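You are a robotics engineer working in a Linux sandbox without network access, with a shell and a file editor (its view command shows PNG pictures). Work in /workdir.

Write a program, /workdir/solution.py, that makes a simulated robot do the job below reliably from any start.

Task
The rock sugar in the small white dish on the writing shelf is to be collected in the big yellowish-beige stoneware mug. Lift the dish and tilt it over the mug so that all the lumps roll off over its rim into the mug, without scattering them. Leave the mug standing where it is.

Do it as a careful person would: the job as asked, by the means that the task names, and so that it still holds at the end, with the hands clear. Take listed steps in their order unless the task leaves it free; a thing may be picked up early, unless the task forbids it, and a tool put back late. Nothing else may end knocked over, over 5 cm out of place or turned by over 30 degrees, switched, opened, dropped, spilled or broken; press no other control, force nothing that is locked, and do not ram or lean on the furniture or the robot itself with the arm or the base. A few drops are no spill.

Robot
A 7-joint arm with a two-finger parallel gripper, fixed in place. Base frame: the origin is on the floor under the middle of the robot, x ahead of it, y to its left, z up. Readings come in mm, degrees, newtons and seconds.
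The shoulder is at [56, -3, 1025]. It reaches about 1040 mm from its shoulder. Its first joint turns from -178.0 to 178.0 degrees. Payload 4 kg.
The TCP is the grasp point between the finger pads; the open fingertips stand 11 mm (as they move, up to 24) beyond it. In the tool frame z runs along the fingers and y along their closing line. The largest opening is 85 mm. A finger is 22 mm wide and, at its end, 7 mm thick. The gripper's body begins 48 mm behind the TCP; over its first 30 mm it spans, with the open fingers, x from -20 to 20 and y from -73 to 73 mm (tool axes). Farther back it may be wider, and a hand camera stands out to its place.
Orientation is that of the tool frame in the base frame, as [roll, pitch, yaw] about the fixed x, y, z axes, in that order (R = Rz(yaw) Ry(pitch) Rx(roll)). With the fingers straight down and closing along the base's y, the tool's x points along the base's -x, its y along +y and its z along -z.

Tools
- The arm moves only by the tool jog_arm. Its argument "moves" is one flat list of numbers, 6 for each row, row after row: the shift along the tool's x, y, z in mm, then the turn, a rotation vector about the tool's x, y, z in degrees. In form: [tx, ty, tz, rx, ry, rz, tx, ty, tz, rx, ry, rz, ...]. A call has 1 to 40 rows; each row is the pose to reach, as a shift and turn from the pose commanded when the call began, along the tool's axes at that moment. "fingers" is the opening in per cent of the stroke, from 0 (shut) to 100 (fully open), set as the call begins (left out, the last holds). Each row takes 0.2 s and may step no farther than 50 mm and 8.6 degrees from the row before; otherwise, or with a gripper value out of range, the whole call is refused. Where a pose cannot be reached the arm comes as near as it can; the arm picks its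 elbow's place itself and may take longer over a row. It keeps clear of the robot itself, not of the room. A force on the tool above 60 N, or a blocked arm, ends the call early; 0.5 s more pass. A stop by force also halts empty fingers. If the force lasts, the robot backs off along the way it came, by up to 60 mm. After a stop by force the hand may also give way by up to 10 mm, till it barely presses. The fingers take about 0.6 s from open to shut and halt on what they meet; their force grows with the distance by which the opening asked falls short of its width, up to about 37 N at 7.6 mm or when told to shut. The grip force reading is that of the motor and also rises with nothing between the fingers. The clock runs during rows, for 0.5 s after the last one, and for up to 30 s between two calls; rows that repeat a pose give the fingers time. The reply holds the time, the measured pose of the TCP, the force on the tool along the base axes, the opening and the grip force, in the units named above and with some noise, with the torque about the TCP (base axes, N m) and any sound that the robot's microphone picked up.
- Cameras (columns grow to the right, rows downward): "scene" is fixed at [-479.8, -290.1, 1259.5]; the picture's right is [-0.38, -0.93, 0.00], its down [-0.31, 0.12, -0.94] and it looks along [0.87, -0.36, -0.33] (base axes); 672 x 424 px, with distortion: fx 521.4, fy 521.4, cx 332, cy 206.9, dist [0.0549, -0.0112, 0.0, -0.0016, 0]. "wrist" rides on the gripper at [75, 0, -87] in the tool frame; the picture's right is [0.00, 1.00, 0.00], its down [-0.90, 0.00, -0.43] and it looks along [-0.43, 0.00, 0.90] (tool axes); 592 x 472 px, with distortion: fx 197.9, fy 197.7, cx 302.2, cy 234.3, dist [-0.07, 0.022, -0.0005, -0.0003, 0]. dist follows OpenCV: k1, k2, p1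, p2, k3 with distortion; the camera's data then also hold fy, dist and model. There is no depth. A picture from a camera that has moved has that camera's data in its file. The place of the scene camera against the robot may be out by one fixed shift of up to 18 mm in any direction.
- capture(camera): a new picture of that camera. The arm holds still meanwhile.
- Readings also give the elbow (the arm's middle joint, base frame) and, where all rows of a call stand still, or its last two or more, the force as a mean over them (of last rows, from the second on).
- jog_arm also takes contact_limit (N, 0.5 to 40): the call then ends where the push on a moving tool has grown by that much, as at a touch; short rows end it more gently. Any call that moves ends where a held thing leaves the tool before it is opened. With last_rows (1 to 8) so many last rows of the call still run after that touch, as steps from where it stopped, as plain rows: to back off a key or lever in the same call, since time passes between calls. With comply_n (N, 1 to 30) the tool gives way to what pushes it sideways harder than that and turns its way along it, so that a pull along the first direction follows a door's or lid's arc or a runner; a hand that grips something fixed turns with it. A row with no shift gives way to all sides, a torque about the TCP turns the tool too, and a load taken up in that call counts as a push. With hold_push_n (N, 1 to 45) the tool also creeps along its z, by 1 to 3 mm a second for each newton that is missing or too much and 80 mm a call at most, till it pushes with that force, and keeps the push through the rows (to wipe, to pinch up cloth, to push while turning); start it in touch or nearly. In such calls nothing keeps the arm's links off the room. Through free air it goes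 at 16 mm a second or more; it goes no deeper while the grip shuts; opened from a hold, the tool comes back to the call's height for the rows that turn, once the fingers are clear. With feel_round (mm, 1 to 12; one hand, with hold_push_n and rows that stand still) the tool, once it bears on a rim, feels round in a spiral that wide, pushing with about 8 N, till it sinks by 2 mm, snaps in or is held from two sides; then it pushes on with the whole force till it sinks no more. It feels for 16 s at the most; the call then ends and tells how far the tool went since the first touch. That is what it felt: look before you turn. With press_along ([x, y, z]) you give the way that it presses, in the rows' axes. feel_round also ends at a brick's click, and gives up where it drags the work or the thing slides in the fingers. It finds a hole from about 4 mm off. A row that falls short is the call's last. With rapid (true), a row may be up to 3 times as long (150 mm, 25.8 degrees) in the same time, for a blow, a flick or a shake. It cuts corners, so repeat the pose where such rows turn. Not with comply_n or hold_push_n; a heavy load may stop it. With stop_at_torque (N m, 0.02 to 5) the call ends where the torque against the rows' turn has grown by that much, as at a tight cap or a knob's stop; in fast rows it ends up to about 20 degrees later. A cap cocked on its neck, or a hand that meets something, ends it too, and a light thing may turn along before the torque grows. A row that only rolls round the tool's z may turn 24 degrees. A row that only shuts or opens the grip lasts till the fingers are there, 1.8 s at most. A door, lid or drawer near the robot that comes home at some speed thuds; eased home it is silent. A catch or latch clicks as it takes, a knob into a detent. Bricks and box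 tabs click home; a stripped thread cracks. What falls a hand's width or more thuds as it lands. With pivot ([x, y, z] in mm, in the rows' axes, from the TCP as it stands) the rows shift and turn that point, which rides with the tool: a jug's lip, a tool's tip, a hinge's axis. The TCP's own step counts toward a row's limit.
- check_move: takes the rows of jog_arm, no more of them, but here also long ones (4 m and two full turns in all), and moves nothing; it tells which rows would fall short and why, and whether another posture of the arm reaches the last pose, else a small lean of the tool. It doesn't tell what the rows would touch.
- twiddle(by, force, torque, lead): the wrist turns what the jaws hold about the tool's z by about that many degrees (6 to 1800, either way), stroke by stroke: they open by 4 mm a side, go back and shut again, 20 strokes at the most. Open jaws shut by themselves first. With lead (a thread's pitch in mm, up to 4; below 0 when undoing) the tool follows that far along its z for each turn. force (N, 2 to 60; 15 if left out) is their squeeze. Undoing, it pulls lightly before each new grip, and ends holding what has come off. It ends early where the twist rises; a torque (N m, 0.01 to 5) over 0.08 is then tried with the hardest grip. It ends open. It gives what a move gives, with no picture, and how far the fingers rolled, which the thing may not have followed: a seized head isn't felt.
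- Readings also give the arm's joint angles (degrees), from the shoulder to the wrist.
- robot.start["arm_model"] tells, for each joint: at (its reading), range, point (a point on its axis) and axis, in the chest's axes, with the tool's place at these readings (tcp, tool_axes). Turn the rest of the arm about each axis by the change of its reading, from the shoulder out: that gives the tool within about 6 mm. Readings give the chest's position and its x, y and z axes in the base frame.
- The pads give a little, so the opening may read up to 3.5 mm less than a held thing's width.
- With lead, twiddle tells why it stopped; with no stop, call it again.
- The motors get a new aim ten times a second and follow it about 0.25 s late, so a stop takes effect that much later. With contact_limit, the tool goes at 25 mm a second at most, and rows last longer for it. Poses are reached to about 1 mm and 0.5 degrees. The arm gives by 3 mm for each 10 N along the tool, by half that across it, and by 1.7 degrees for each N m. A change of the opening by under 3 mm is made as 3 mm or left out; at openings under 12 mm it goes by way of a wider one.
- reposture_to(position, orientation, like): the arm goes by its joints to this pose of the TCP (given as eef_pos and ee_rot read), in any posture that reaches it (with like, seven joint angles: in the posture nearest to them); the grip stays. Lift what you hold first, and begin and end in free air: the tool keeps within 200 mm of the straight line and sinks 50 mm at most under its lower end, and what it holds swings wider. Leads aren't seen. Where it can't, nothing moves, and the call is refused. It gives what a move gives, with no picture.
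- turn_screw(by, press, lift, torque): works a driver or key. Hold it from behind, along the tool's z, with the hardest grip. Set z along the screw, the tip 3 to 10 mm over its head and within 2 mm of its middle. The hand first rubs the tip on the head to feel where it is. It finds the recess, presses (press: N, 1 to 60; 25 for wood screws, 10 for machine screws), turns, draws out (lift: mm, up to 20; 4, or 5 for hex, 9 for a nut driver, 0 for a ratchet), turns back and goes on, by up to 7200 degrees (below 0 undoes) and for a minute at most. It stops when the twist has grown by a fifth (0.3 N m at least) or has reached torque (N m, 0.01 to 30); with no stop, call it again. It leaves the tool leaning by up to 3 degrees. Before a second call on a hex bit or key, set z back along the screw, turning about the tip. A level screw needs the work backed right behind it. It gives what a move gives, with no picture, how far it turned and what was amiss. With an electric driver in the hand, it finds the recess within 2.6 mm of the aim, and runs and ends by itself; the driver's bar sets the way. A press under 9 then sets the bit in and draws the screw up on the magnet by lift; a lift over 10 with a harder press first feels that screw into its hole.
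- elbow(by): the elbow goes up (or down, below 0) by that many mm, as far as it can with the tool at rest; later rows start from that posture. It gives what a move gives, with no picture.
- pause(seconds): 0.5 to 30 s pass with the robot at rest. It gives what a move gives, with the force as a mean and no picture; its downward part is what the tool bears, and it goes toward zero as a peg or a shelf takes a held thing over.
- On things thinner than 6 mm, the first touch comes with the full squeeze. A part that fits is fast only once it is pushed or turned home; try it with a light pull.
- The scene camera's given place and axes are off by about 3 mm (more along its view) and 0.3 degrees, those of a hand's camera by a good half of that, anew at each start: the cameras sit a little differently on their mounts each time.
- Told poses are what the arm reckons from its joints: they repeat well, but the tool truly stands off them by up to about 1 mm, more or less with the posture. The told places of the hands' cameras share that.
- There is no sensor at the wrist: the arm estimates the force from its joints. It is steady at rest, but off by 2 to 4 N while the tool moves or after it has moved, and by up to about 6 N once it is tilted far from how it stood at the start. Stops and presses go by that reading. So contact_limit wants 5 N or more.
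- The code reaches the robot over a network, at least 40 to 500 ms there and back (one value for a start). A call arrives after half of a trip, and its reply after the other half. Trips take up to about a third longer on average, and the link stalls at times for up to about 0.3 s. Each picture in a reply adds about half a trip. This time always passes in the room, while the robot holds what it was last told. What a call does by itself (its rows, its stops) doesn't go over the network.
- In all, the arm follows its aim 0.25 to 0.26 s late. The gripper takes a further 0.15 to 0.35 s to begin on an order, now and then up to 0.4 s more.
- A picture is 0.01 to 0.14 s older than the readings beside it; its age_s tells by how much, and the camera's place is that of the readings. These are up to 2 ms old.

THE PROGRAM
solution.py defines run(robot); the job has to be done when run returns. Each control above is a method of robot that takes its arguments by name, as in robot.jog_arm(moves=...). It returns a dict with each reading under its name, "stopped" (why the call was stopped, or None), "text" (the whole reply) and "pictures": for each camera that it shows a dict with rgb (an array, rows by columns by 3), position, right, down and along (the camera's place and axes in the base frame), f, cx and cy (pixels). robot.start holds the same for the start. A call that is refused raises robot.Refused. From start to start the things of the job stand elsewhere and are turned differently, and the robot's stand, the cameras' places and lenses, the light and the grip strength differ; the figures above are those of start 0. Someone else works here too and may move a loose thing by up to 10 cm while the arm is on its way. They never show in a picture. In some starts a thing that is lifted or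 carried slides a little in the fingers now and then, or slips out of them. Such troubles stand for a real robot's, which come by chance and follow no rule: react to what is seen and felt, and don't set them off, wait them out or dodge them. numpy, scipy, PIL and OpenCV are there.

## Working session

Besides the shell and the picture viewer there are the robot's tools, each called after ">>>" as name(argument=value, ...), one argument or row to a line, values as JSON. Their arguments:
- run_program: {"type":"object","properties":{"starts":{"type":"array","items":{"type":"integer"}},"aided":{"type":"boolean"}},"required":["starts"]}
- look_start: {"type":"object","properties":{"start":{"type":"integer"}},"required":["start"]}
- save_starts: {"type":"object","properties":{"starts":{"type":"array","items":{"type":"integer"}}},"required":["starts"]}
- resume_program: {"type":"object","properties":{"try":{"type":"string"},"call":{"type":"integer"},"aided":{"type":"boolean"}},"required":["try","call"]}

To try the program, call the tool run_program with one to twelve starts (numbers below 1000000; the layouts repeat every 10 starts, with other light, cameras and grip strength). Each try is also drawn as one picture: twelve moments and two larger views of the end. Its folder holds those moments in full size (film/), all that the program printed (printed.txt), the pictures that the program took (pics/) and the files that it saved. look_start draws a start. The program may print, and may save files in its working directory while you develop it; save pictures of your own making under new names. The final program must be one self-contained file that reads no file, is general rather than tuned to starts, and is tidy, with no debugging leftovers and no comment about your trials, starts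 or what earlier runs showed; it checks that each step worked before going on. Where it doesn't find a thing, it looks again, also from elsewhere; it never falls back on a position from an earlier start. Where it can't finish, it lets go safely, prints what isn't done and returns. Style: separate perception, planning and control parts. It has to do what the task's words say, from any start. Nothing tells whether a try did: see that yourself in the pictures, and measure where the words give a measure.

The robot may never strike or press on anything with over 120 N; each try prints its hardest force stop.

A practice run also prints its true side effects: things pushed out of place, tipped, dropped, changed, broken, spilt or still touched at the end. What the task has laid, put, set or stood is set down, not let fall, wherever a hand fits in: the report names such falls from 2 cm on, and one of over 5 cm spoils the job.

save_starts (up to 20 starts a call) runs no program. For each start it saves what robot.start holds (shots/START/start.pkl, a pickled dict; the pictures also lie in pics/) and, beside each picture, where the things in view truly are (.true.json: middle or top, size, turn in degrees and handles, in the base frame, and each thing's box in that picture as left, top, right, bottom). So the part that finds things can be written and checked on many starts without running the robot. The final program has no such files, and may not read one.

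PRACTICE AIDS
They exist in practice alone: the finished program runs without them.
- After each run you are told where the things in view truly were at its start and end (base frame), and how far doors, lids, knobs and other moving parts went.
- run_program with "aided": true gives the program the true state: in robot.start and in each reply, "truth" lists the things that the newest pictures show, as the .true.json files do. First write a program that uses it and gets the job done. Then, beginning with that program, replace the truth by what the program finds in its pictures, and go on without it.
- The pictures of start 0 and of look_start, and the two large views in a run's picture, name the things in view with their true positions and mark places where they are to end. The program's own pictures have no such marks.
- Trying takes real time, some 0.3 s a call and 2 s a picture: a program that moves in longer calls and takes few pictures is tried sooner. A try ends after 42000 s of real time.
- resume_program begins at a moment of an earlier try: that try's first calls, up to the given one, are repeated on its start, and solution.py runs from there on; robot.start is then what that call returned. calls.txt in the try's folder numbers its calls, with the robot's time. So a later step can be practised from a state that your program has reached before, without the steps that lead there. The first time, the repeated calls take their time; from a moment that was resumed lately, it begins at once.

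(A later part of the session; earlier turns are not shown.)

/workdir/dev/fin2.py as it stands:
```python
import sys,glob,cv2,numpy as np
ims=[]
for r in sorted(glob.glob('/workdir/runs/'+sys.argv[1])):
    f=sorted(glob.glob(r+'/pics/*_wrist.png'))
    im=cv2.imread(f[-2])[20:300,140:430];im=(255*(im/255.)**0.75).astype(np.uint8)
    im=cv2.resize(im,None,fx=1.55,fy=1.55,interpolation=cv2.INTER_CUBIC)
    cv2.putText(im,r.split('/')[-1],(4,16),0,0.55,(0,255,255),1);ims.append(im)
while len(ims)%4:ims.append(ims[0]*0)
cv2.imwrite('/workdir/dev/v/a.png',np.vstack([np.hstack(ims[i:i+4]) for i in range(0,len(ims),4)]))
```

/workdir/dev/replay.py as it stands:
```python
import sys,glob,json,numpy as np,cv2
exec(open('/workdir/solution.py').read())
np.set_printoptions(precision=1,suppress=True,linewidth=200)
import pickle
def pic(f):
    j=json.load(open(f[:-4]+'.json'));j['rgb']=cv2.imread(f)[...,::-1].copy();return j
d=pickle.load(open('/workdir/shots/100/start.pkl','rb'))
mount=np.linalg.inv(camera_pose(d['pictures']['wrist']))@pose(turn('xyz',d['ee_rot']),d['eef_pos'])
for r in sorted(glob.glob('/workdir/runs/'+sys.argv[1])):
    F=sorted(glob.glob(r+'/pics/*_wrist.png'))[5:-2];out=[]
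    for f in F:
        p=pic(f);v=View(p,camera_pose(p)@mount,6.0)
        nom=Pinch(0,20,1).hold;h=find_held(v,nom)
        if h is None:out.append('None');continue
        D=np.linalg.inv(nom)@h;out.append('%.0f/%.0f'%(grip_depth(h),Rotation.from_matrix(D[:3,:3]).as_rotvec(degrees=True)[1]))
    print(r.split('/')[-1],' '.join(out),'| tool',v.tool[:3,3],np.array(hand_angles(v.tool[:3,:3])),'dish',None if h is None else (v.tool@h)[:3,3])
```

View /workdir/dev/v/a.png

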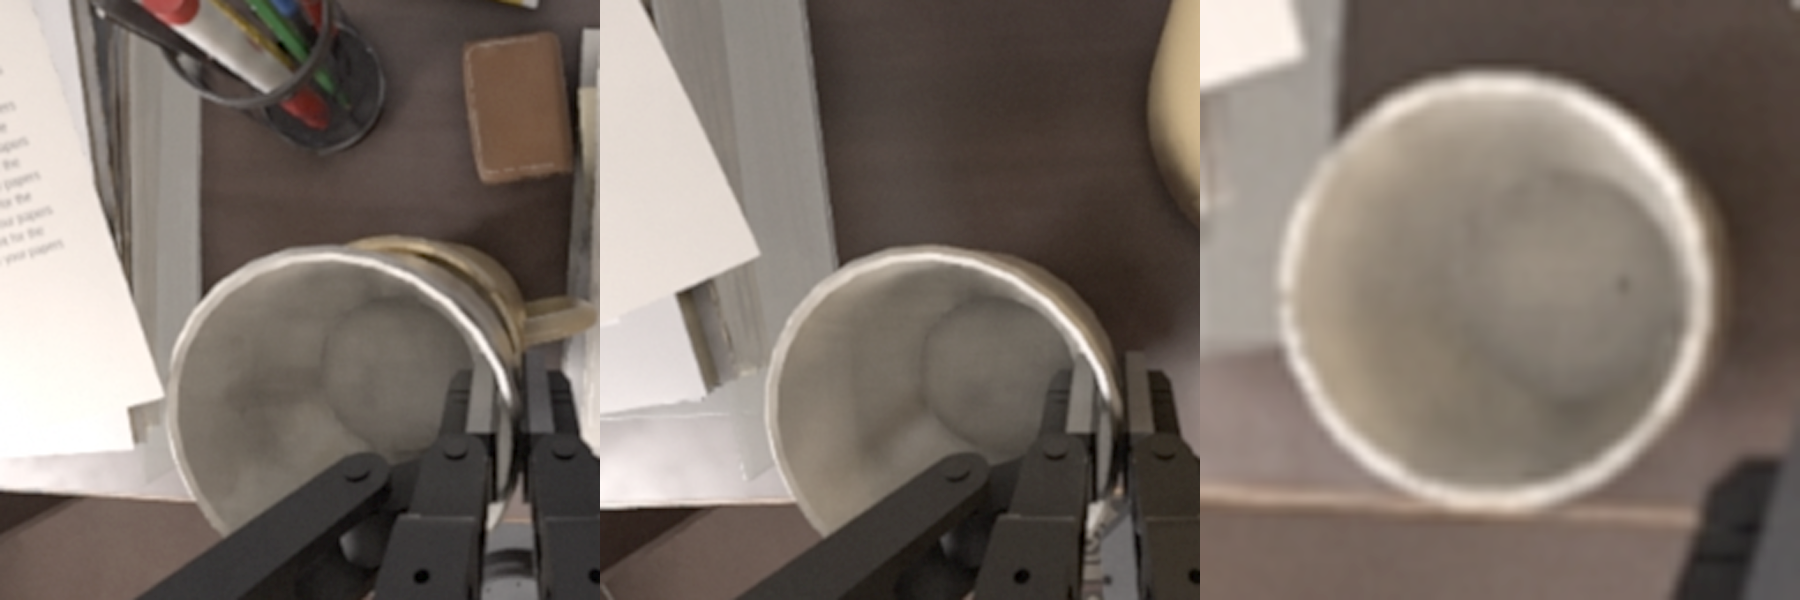

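>>> run_program(
  starts=[7001,7012,7023,7034,7045,7056,7067,7078,7089,7090,523417,908263],
)

```text
start 7001: the program ran to its end; ended at 81 s after 39 calls; force stops 0; side effects: none; picture: runs/019_start7001/film.png
truly, at the start (base frame, mm): sugar dish middle [250.0, -670.0, 745.0], turned -90.0 degrees; stoneware mug middle [124.0, -754.0, 787.0], turned -165.0 degrees
truly, at the end (base frame, mm): sugar dish middle [250.0, -668.0, 745.0], turned -87.0 degrees; stoneware mug middle [124.0, -754.0, 787.0], turned -165.0 degrees; pencil middle [198.0, -884.0, 809.0], turned -29.0 degrees; pen middle [250.0, -886.0, 795.0], turned -152.0 degrees; marker pen middle [227.0, -883.0, 791.0], turned 17.0 degrees; pen middle [201.0, -915.0, 795.0], turned 29.0 degrees; pencil middle [253.0, -915.0, 809.0], turned 150.0 degrees; envelope middle [-29.0, -805.0, 742.0], turned 7.0 degrees; envelope middle [-30.0, -803.0, 741.0], turned 1.0 degrees; booklet middle [419.0, -807.0, 786.0], turned -173.0 degrees; booklet middle [-27.0, -804.0, 737.0], turned 1.0 degrees; booklet middle [-21.0, -800.0, 729.0], turned -3.0 degrees; booklet middle [420.0, -809.0, 782.0], turned -173.0 degrees; pen pot middle [225.0, -900.0, 769.0], turned -90.0 degrees; envelope middle [-29.0, -804.0, 732.0], turned 7.0 degrees; pen middle [224.0, -928.0, 795.0], turned 91.0 degrees
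Done: the sugar is in the mug and the dish is back in its place.

start 7012: the program ran to its end; ended at 84 s after 39 calls; force stops 0; side effects: none; picture: runs/019_start7012/film.png
truly, at the start (base frame, mm): sugar dish middle [200.0, -670.0, 745.0], turned -90.0 degrees; stoneware mug middle [74.0, -754.0, 787.0], turned -165.0 degrees
truly, at the end (base frame, mm): sugar dish middle [196.0, -669.0, 745.0], turned -81.0 degrees; stoneware mug middle [74.0, -754.0, 787.0], turned -165.0 degrees; pencil middle [148.0, -884.0, 809.0], turned -29.0 degrees; pen middle [200.0, -886.0, 795.0], turned -152.0 degrees; marker pen middle [177.0, -883.0, 791.0], turned 17.0 degrees; pen middle [151.0, -915.0, 795.0], turned 29.0 degrees; pencil middle [203.0, -915.0, 809.0], turned 150.0 degrees; booklet middle [369.0, -807.0, 786.0], turned -173.0 degrees; booklet middle [370.0, -809.0, 782.0], turned -173.0 degrees; envelope middle [-79.0, -805.0, 742.0], turned 7.0 degrees; envelope middle [-80.0, -803.0, 741.0], turned 1.0 degrees; pen pot middle [175.0, -900.0, 769.0], turned -90.0 degrees; booklet middle [-77.0, -804.0, 737.0], turned 1.0 degrees; booklet middle [-71.0, -800.0, 729.0], turned -3.0 degrees; pen middle [174.0, -928.0, 795.0], turned 91.0 degrees; letter middle [380.0, -820.0, 789.0], its own corners [[434.0, -646.0, 789.0], [234.0, -711.0, 789.0], [326.0, -994.0, 786.0], [525.0, -929.0, 785.0]], 100% lying open
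Done: the sugar is in the mug and the dish is back in its place.

start 7023: the program ran to its end; ended at 88 s after 40 calls; force stops 0; side effects: none; picture: runs/019_start7023/film.png
truly, at the start (base frame, mm): sugar dish middle [200.0, -620.0, 745.0], turned -90.0 degrees; stoneware mug middle [74.0, -704.0, 787.0], turned -165.0 degrees
truly, at the end (base frame, mm): sugar dish middle [198.0, -618.0, 745.0], turned -77.0 degrees; stoneware mug middle [74.0, -704.0, 787.0], turned -165.0 degrees; pencil middle [148.0, -834.0, 809.0], turned -29.0 degrees; pen middle [200.0, -836.0, 795.0], turned -152.0 degrees; marker pen middle [177.0, -833.0, 791.0], turned 17.0 degrees; pen middle [151.0, -865.0, 795.0], turned 29.0 degrees; pencil middle [203.0, -865.0, 809.0], turned 150.0 degrees; booklet middle [369.0, -757.0, 786.0], turned -173.0 degrees; booklet middle [370.0, -759.0, 782.0], turned -173.0 degrees; envelope middle [-79.0, -755.0, 742.0], turned 7.0 degrees; envelope middle [-80.0, -753.0, 741.0], turned 1.0 degrees; booklet middle [-77.0, -754.0, 737.0], turned 1.0 degrees; booklet middle [-71.0, -750.0, 729.0], turned -3.0 degrees; pen pot middle [175.0, -850.0, 769.0], turned -90.0 degrees; pen middle [174.0, -878.0, 795.0], turned 91.0 degrees; envelope middle [-79.0, -754.0, 732.0], turned 7.0 degrees
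Done: the sugar is in the mug and the dish is back in its place.

start 7034: the program ran to its end; ended at 85 s after 39 calls; force stops 0; side effects: none; picture: runs/019_start7034/film.png
truly, at the start (base frame, mm): sugar dish middle [250.0, -670.0, 745.0], turned -90.0 degrees; stoneware mug middle [124.0, -754.0, 787.0], turned -165.0 degrees
truly, at the end (base frame, mm): sugar dish middle [249.0, -670.0, 745.0], turned -89.0 degrees; stoneware mug middle [124.0, -754.0, 787.0], turned -165.0 degrees; pencil middle [198.0, -884.0, 809.0], turned -29.0 degrees; pen middle [250.0, -886.0, 795.0], turned -152.0 degrees; marker pen middle [227.0, -883.0, 791.0], turned 17.0 degrees; pen middle [201.0, -915.0, 795.0], turned 29.0 degrees; pencil middle [253.0, -915.0, 809.0], turned 150.0 degrees; envelope middle [-29.0, -805.0, 742.0], turned 7.0 degrees; envelope middle [-30.0, -803.0, 741.0], turned 1.0 degrees; booklet middle [419.0, -807.0, 786.0], turned -173.0 degrees; booklet middle [-27.0, -804.0, 737.0], turned 1.0 degrees; booklet middle [-21.0, -800.0, 729.0], turned -3.0 degrees; booklet middle [420.0, -809.0, 782.0], turned -173.0 degrees; pen pot middle [225.0, -900.0, 769.0], turned -90.0 degrees; envelope middle [-29.0, -804.0, 732.0], turned 7.0 degrees; pen middle [224.0, -928.0, 795.0], turned 91.0 degrees
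Done: the sugar is in the mug and the dish is back in its place.

start 7045: the program ran to its end; ended at 86 s after 40 calls; force stops 0; side effects: none; picture: runs/019_start7045/film.png
truly, at the start (base frame, mm): sugar dish middle [200.0, -670.0, 745.0], turned -90.0 degrees; stoneware mug middle [74.0, -754.0, 787.0], turned -165.0 degrees; crumpled wrapper middle [-418.0, -641.0, 1151.0], turned -180.0 degrees
truly, at the end (base frame, mm): sugar dish middle [210.0, -656.0, 745.0], turned -81.0 degrees; stoneware mug middle [74.0, -754.0, 787.0], turned -165.0 degrees; pencil middle [148.0, -884.0, 809.0], turned -29.0 degrees; pen middle [200.0, -886.0, 795.0], turned -152.0 degrees; marker pen middle [178.0, -883.0, 791.0], turned 17.0 degrees; booklet middle [370.0, -807.0, 786.0], turned -173.0 degrees; pencil middle [203.0, -915.0, 809.0], turned 150.0 degrees; pen middle [151.0, -915.0, 795.0], turned 29.0 degrees; booklet middle [370.0, -809.0, 782.0], turned -173.0 degrees; pen pot middle [176.0, -900.0, 769.0], turned -90.0 degrees; envelope middle [-79.0, -805.0, 742.0], turned 7.0 degrees; envelope middle [-80.0, -803.0, 741.0], turned 1.0 degrees; letter middle [380.0, -820.0, 789.0], its own corners [[434.0, -646.0, 789.0], [234.0, -711.0, 789.0], [326.0, -994.0, 786.0], [525.0, -929.0, 785.0]], 100% lying open; booklet middle [-76.0, -804.0, 737.0], turned 1.0 degrees; booklet middle [-71.0, -800.0, 729.0], turned -3.0 degrees; pen middle [174.0, -928.0, 795.0], turned 91.0 degrees
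Done: the sugar is in the mug and the dish is back in its place.

start 7056: the program ran to its end; ended at 81 s after 39 calls; force stops 0; side effects: none; picture: runs/019_start7056/film.png
truly, at the start (base frame, mm): sugar dish middle [200.0, -620.0, 745.0], turned -90.0 degrees; stoneware mug middle [74.0, -704.0, 787.0], turned -165.0 degrees
truly, at the end (base frame, mm): sugar dish middle [198.0, -618.0, 745.0], turned -88.0 degrees; stoneware mug middle [74.0, -704.0, 787.0], turned -165.0 degrees; pencil middle [148.0, -834.0, 809.0], turned -29.0 degrees; pen middle [200.0, -836.0, 795.0], turned -152.0 degrees; marker pen middle [177.0, -833.0, 791.0], turned 17.0 degrees; pen middle [151.0, -865.0, 795.0], turned 29.0 degrees; pencil middle [203.0, -865.0, 809.0], turned 150.0 degrees; booklet middle [369.0, -757.0, 786.0], turned -173.0 degrees; booklet middle [370.0, -759.0, 782.0], turned -173.0 degrees; envelope middle [-79.0, -755.0, 742.0], turned 7.0 degrees; envelope middle [-80.0, -753.0, 741.0], turned 1.0 degrees; booklet middle [-77.0, -754.0, 737.0], turned 1.0 degrees; pen pot middle [175.0, -850.0, 769.0], turned -90.0 degrees; booklet middle [-71.0, -750.0, 729.0], turned -3.0 degrees; pen middle [174.0, -878.0, 795.0], turned 91.0 degrees; letter middle [380.0, -770.0, 789.0], its own corners [[434.0, -596.0, 789.0], [234.0, -661.0, 789.0], [326.0, -944.0, 786.0], [525.0, -879.0, 785.0]], 100% lying open
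Done: the sugar is in the mug and the dish is back in its place.

start 7067: the program ran to its end; ended at 91 s after 39 calls; force stops 0; side effects: none; picture: runs/019_start7067/film.png
truly, at the start (base frame, mm): sugar dish middle [250.0, -670.0, 745.0], turned -90.0 degrees; stoneware mug middle [124.0, -754.0, 787.0], turned -165.0 degrees
truly, at the end (base frame, mm): sugar dish middle [247.0, -667.0, 745.0], turned -85.0 degrees; stoneware mug middle [124.0, -754.0, 787.0], turned -165.0 degrees; pencil middle [198.0, -884.0, 809.0], turned -29.0 degrees; pen middle [250.0, -886.0, 795.0], turned -152.0 degrees; marker pen middle [227.0, -883.0, 791.0], turned 17.0 degrees; pen middle [201.0, -915.0, 795.0], turned 29.0 degrees; pencil middle [253.0, -915.0, 809.0], turned 150.0 degrees; envelope middle [-29.0, -805.0, 742.0], turned 7.0 degrees; envelope middle [-30.0, -803.0, 741.0], turned 1.0 degrees; booklet middle [-27.0, -804.0, 737.0], turned 1.0 degrees; booklet middle [-21.0, -800.0, 729.0], turned -3.0 degrees; booklet middle [419.0, -807.0, 786.0], turned -173.0 degrees; envelope middle [-29.0, -804.0, 732.0], turned 7.0 degrees; booklet middle [420.0, -809.0, 782.0], turned -173.0 degrees; pen pot middle [225.0, -900.0, 769.0], turned -90.0 degrees; booklet middle [-20.0, -805.0, 722.0], turned 0.0 degrees
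Done: the sugar is in the mug and the dish is back in its place.

start 7078: the program ran to its end; ended at 86 s after 39 calls; force stops 0; side effects: none; picture: runs/019_start7078/film.png
truly, at the start (base frame, mm): sugar dish middle [200.0, -670.0, 745.0], turned -90.0 degrees; stoneware mug middle [74.0, -754.0, 787.0], turned -165.0 degrees; crumpled wrapper middle [-418.0, -641.0, 1151.0], turned 180.0 degrees
truly, at the end (base frame, mm): sugar dish middle [201.0, -668.0, 745.0], turned -86.0 degrees; stoneware mug middle [74.0, -754.0, 787.0], turned -165.0 degrees; pencil middle [148.0, -884.0, 809.0], turned -29.0 degrees; pen middle [200.0, -886.0, 795.0], turned -152.0 degrees; marker pen middle [177.0, -883.0, 791.0], turned 17.0 degrees; pen middle [151.0, -915.0, 795.0], turned 29.0 degrees; pencil middle [203.0, -915.0, 809.0], turned 150.0 degrees; booklet middle [369.0, -807.0, 786.0], turned -173.0 degrees; booklet middle [370.0, -809.0, 782.0], turned -173.0 degrees; envelope middle [-79.0, -805.0, 742.0], turned 7.0 degrees; envelope middle [-80.0, -803.0, 741.0], turned 1.0 degrees; pen pot middle [175.0, -900.0, 769.0], turned -90.0 degrees; booklet middle [-77.0, -804.0, 737.0], turned 1.0 degrees; booklet middle [-71.0, -800.0, 729.0], turned -3.0 degrees; pen middle [174.0, -928.0, 795.0], turned 91.0 degrees; letter middle [380.0, -820.0, 789.0], its own corners [[434.0, -646.0, 789.0], [234.0, -711.0, 789.0], [326.0, -994.0, 786.0], [525.0, -929.0, 785.0]], 100% lying open
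Done: the sugar is in the mug and the dish is back in its place.

start 7089: the program ran to its end; ended at 88 s after 40 calls; force stops 0; side effects: none; picture: runs/019_start7089/film.png
truly, at the start (base frame, mm): sugar dish middle [200.0, -620.0, 745.0], turned -90.0 degrees; stoneware mug middle [74.0, -704.0, 787.0], turned -165.0 degrees
truly, at the end (base frame, mm): sugar dish middle [201.0, -612.0, 745.0], turned -76.0 degrees; stoneware mug middle [74.0, -704.0, 787.0], turned -165.0 degrees; pencil middle [148.0, -834.0, 809.0], turned -29.0 degrees; pen middle [200.0, -836.0, 795.0], turned -152.0 degrees; marker pen middle [177.0, -833.0, 791.0], turned 17.0 degrees; pen middle [151.0, -865.0, 795.0], turned 29.0 degrees; pencil middle [203.0, -865.0, 809.0], turned 150.0 degrees; booklet middle [369.0, -757.0, 786.0], turned -173.0 degrees; booklet middle [370.0, -759.0, 782.0], turned -173.0 degrees; envelope middle [-79.0, -755.0, 742.0], turned 7.0 degrees; envelope middle [-80.0, -753.0, 741.0], turned 1.0 degrees; pen pot middle [175.0, -850.0, 769.0], turned -90.0 degrees; booklet middle [-77.0, -754.0, 737.0], turned 1.0 degrees; booklet middle [-71.0, -750.0, 729.0], turned -3.0 degrees; pen middle [174.0, -878.0, 795.0], turned 91.0 degrees; letter middle [380.0, -770.0, 789.0], its own corners [[434.0, -596.0, 789.0], [234.0, -661.0, 789.0], [326.0, -944.0, 786.0], [525.0, -879.0, 785.0]], 100% lying open
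Done: the sugar is in the mug and the dish is back in its place.

start 7090: the program ran to its end; ended at 82 s after 39 calls; force stops 0; side effects: none; picture: runs/019_start7090/film.png
truly, at the start (base frame, mm): sugar dish middle [200.0, -620.0, 745.0], turned -90.0 degrees; stoneware mug middle [74.0, -704.0, 787.0], turned -165.0 degrees
truly, at the end (base frame, mm): sugar dish middle [206.0, -612.0, 745.0], turned -82.0 degrees; stoneware mug middle [74.0, -704.0, 787.0], turned -165.0 degrees; pencil middle [148.0, -834.0, 809.0], turned -29.0 degrees; pen middle [200.0, -836.0, 795.0], turned -152.0 degrees; marker pen middle [178.0, -833.0, 791.0], turned 17.0 degrees; pen middle [151.0, -865.0, 795.0], turned 29.0 degrees; pencil middle [203.0, -865.0, 809.0], turned 150.0 degrees; booklet middle [370.0, -757.0, 786.0], turned -173.0 degrees; booklet middle [370.0, -759.0, 782.0], turned -173.0 degrees; envelope middle [-79.0, -755.0, 742.0], turned 7.0 degrees; envelope middle [-80.0, -753.0, 741.0], turned 1.0 degrees; pen pot middle [176.0, -850.0, 769.0], turned -90.0 degrees; booklet middle [-76.0, -754.0, 737.0], turned 1.0 degrees; booklet middle [-71.0, -750.0, 729.0], turned -3.0 degrees; letter middle [380.0, -770.0, 789.0], its own corners [[434.0, -596.0, 789.0], [234.0, -661.0, 789.0], [326.0, -944.0, 786.0], [525.0, -879.0, 785.0]], 100% lying open; pen middle [174.0, -878.0, 795.0], turned 91.0 degrees
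Done: the sugar is in the mug and the dish is back in its place.

start 523417: the program ran to its end; ended at 98 s after 39 calls; force stops 0; side effects: none; picture: runs/019_start523417/film.png
truly, at the start (base frame, mm): sugar dish middle [250.0, -670.0, 745.0], turned -90.0 degrees; stoneware mug middle [124.0, -754.0, 787.0], turned -165.0 degrees
truly, at the end (base frame, mm): sugar dish middle [252.0, -668.0, 745.0], turned -88.0 degrees; stoneware mug middle [124.0, -754.0, 787.0], turned -165.0 degrees; pencil middle [198.0, -884.0, 809.0], turned -29.0 degrees; pen middle [250.0, -886.0, 795.0], turned -152.0 degrees; marker pen middle [227.0, -883.0, 791.0], turned 17.0 degrees; pen middle [201.0, -915.0, 795.0], turned 29.0 degrees; pencil middle [253.0, -915.0, 809.0], turned 150.0 degrees; booklet middle [419.0, -807.0, 786.0], turned -173.0 degrees; envelope middle [-29.0, -805.0, 742.0], turned 7.0 degrees; envelope middle [-30.0, -803.0, 741.0], turned 1.0 degrees; booklet middle [-27.0, -804.0, 737.0], turned 1.0 degrees; booklet middle [-21.0, -800.0, 729.0], turned -3.0 degrees; booklet middle [420.0, -809.0, 782.0], turned -173.0 degrees; pen pot middle [225.0, -900.0, 769.0], turned -90.0 degrees; pen middle [224.0, -928.0, 795.0], turned 91.0 degrees; envelope middle [-29.0, -804.0, 732.0], turned 7.0 degrees
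Done: the sugar is in the mug and the dish is back in its place.

start 908263: the program ran to its end; ended at 85 s after 39 calls; force stops 0; side effects: none; picture: runs/019_start908263/film.png
truly, at the start (base frame, mm): sugar dish middle [200.0, -620.0, 745.0], turned -90.0 degrees; stoneware mug middle [74.0, -704.0, 787.0], turned -165.0 degrees; crumpled wrapper middle [-418.0, -591.0, 1151.0], turned 180.0 degrees
truly, at the end (base frame, mm): sugar dish middle [198.0, -619.0, 745.0], turned -88.0 degrees; stoneware mug middle [74.0, -704.0, 787.0], turned -165.0 degrees; pencil middle [148.0, -834.0, 809.0], turned -29.0 degrees; pen middle [200.0, -836.0, 795.0], turned -152.0 degrees; marker pen middle [177.0, -833.0, 791.0], turned 17.0 degrees; pen middle [151.0, -865.0, 795.0], turned 29.0 degrees; pencil middle [203.0, -865.0, 809.0], turned 150.0 degrees; booklet middle [369.0, -757.0, 786.0], turned -173.0 degrees; booklet middle [370.0, -759.0, 782.0], turned -173.0 degrees; envelope middle [-79.0, -755.0, 742.0], turned 7.0 degrees; envelope middle [-80.0, -753.0, 741.0], turned 1.0 degrees; pen pot middle [175.0, -850.0, 769.0], turned -90.0 degrees; booklet middle [-77.0, -754.0, 737.0], turned 1.0 degrees; booklet middle [-71.0, -750.0, 729.0], turned -3.0 degrees; pen middle [174.0, -878.0, 795.0], turned 91.0 degrees; letter middle [380.0, -770.0, 789.0], its own corners [[434.0, -596.0, 789.0], [234.0, -661.0, 789.0], [326.0, -944.0, 786.0], [525.0, -879.0, 785.0]], 100% lying open
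Done: the sugar is in the mug and the dish is back in its place.
```

```bash
cd /workdir; python dev/fin2.py '019_*'; python dev/replay.py '019_*' | cut -d'|' -f1
```

```text
019_start523417 31/3 29/-1 29/-0 29/-0 29/-0 28/0 29/-1 
019_start7001 28/1 28/1 28/-1 29/0 28/-3 29/-4 29/-3 
019_start7012 32/0 31/-0 29/-5 31/-6 31/-11 30/-13 29/-13 
019_start7023 28/1 27/1 27/-2 28/-1 26/-5 26/-9 26/-9 
019_start7034 28/1 28/0 28/-1 27/-0 28/-4 28/-4 27/-3 
019_start7045 28/1 28/-1 27/0 25/-7 26/-14 26/-15 25/-16 
019_start7056 29/2 27/2 27/2 28/2 27/1 27/1 27/-2 
019_start7067 27/2 26/1 25/2 28/-0 26/0 25/2 26/1 
019_start7078 30/1 29/-0 28/-2 28/0 28/-2 28/-2 29/-1 
019_start7089 30/2 27/-1 25/-1 28/-2 29/-4 29/-12 28/-11 
019_start7090 30/0 28/0 28/-3 29/-5 28/-9 28/-12 27/-15 
019_start908263 29/1 27/1 28/-1 28/1 28/-2 28/-2 27/-1 
```

View /workdir/dev/v/a.png

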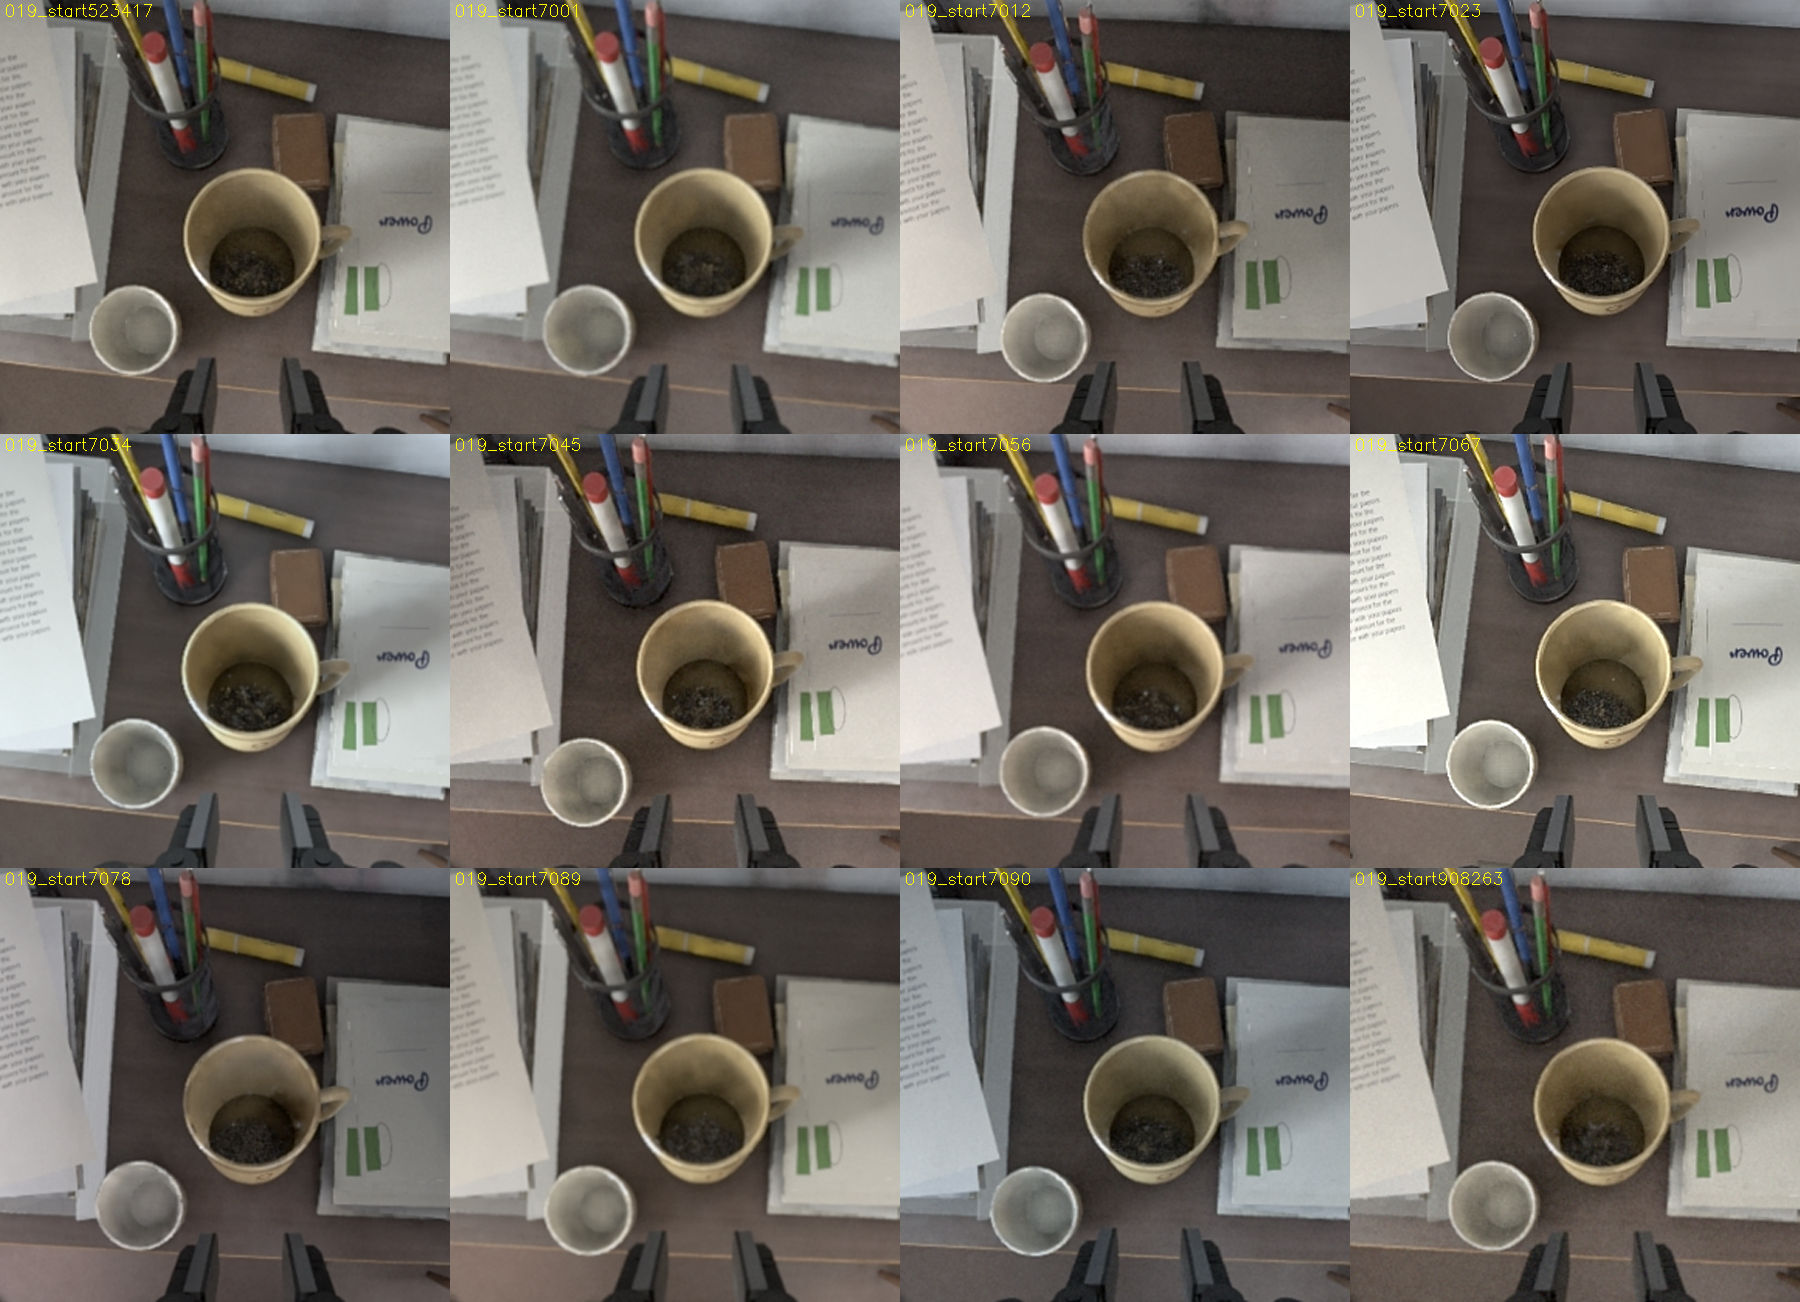

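```bash
cd /workdir; cmp solution.py runs/018_start40/solution.py && cmp solution.py runs/019_start908263/solution.py && echo identical; grep -c -e Spy -e pickle -e 'open(' solution.py; cat runs/01[89]_*/printed.txt | sort | uniq -c; tail -12 solution.py
```

```text
identical
0
     24 Done: the sugar is in the mug and the dish is back in its place.
        raise Setback("no attempt worked")


def run(robot):
    job = Job(robot)
    try:
        job.do()
    except (Setback, robot.Refused) as trouble:
        state = "the dish is emptied, but" if job.poured else "the sugar is not all in the mug:"
        print(f"Not done: {state} {trouble}.")
    else:
        print("Done: the sugar is in the mug and the dish is back in its place.")
```

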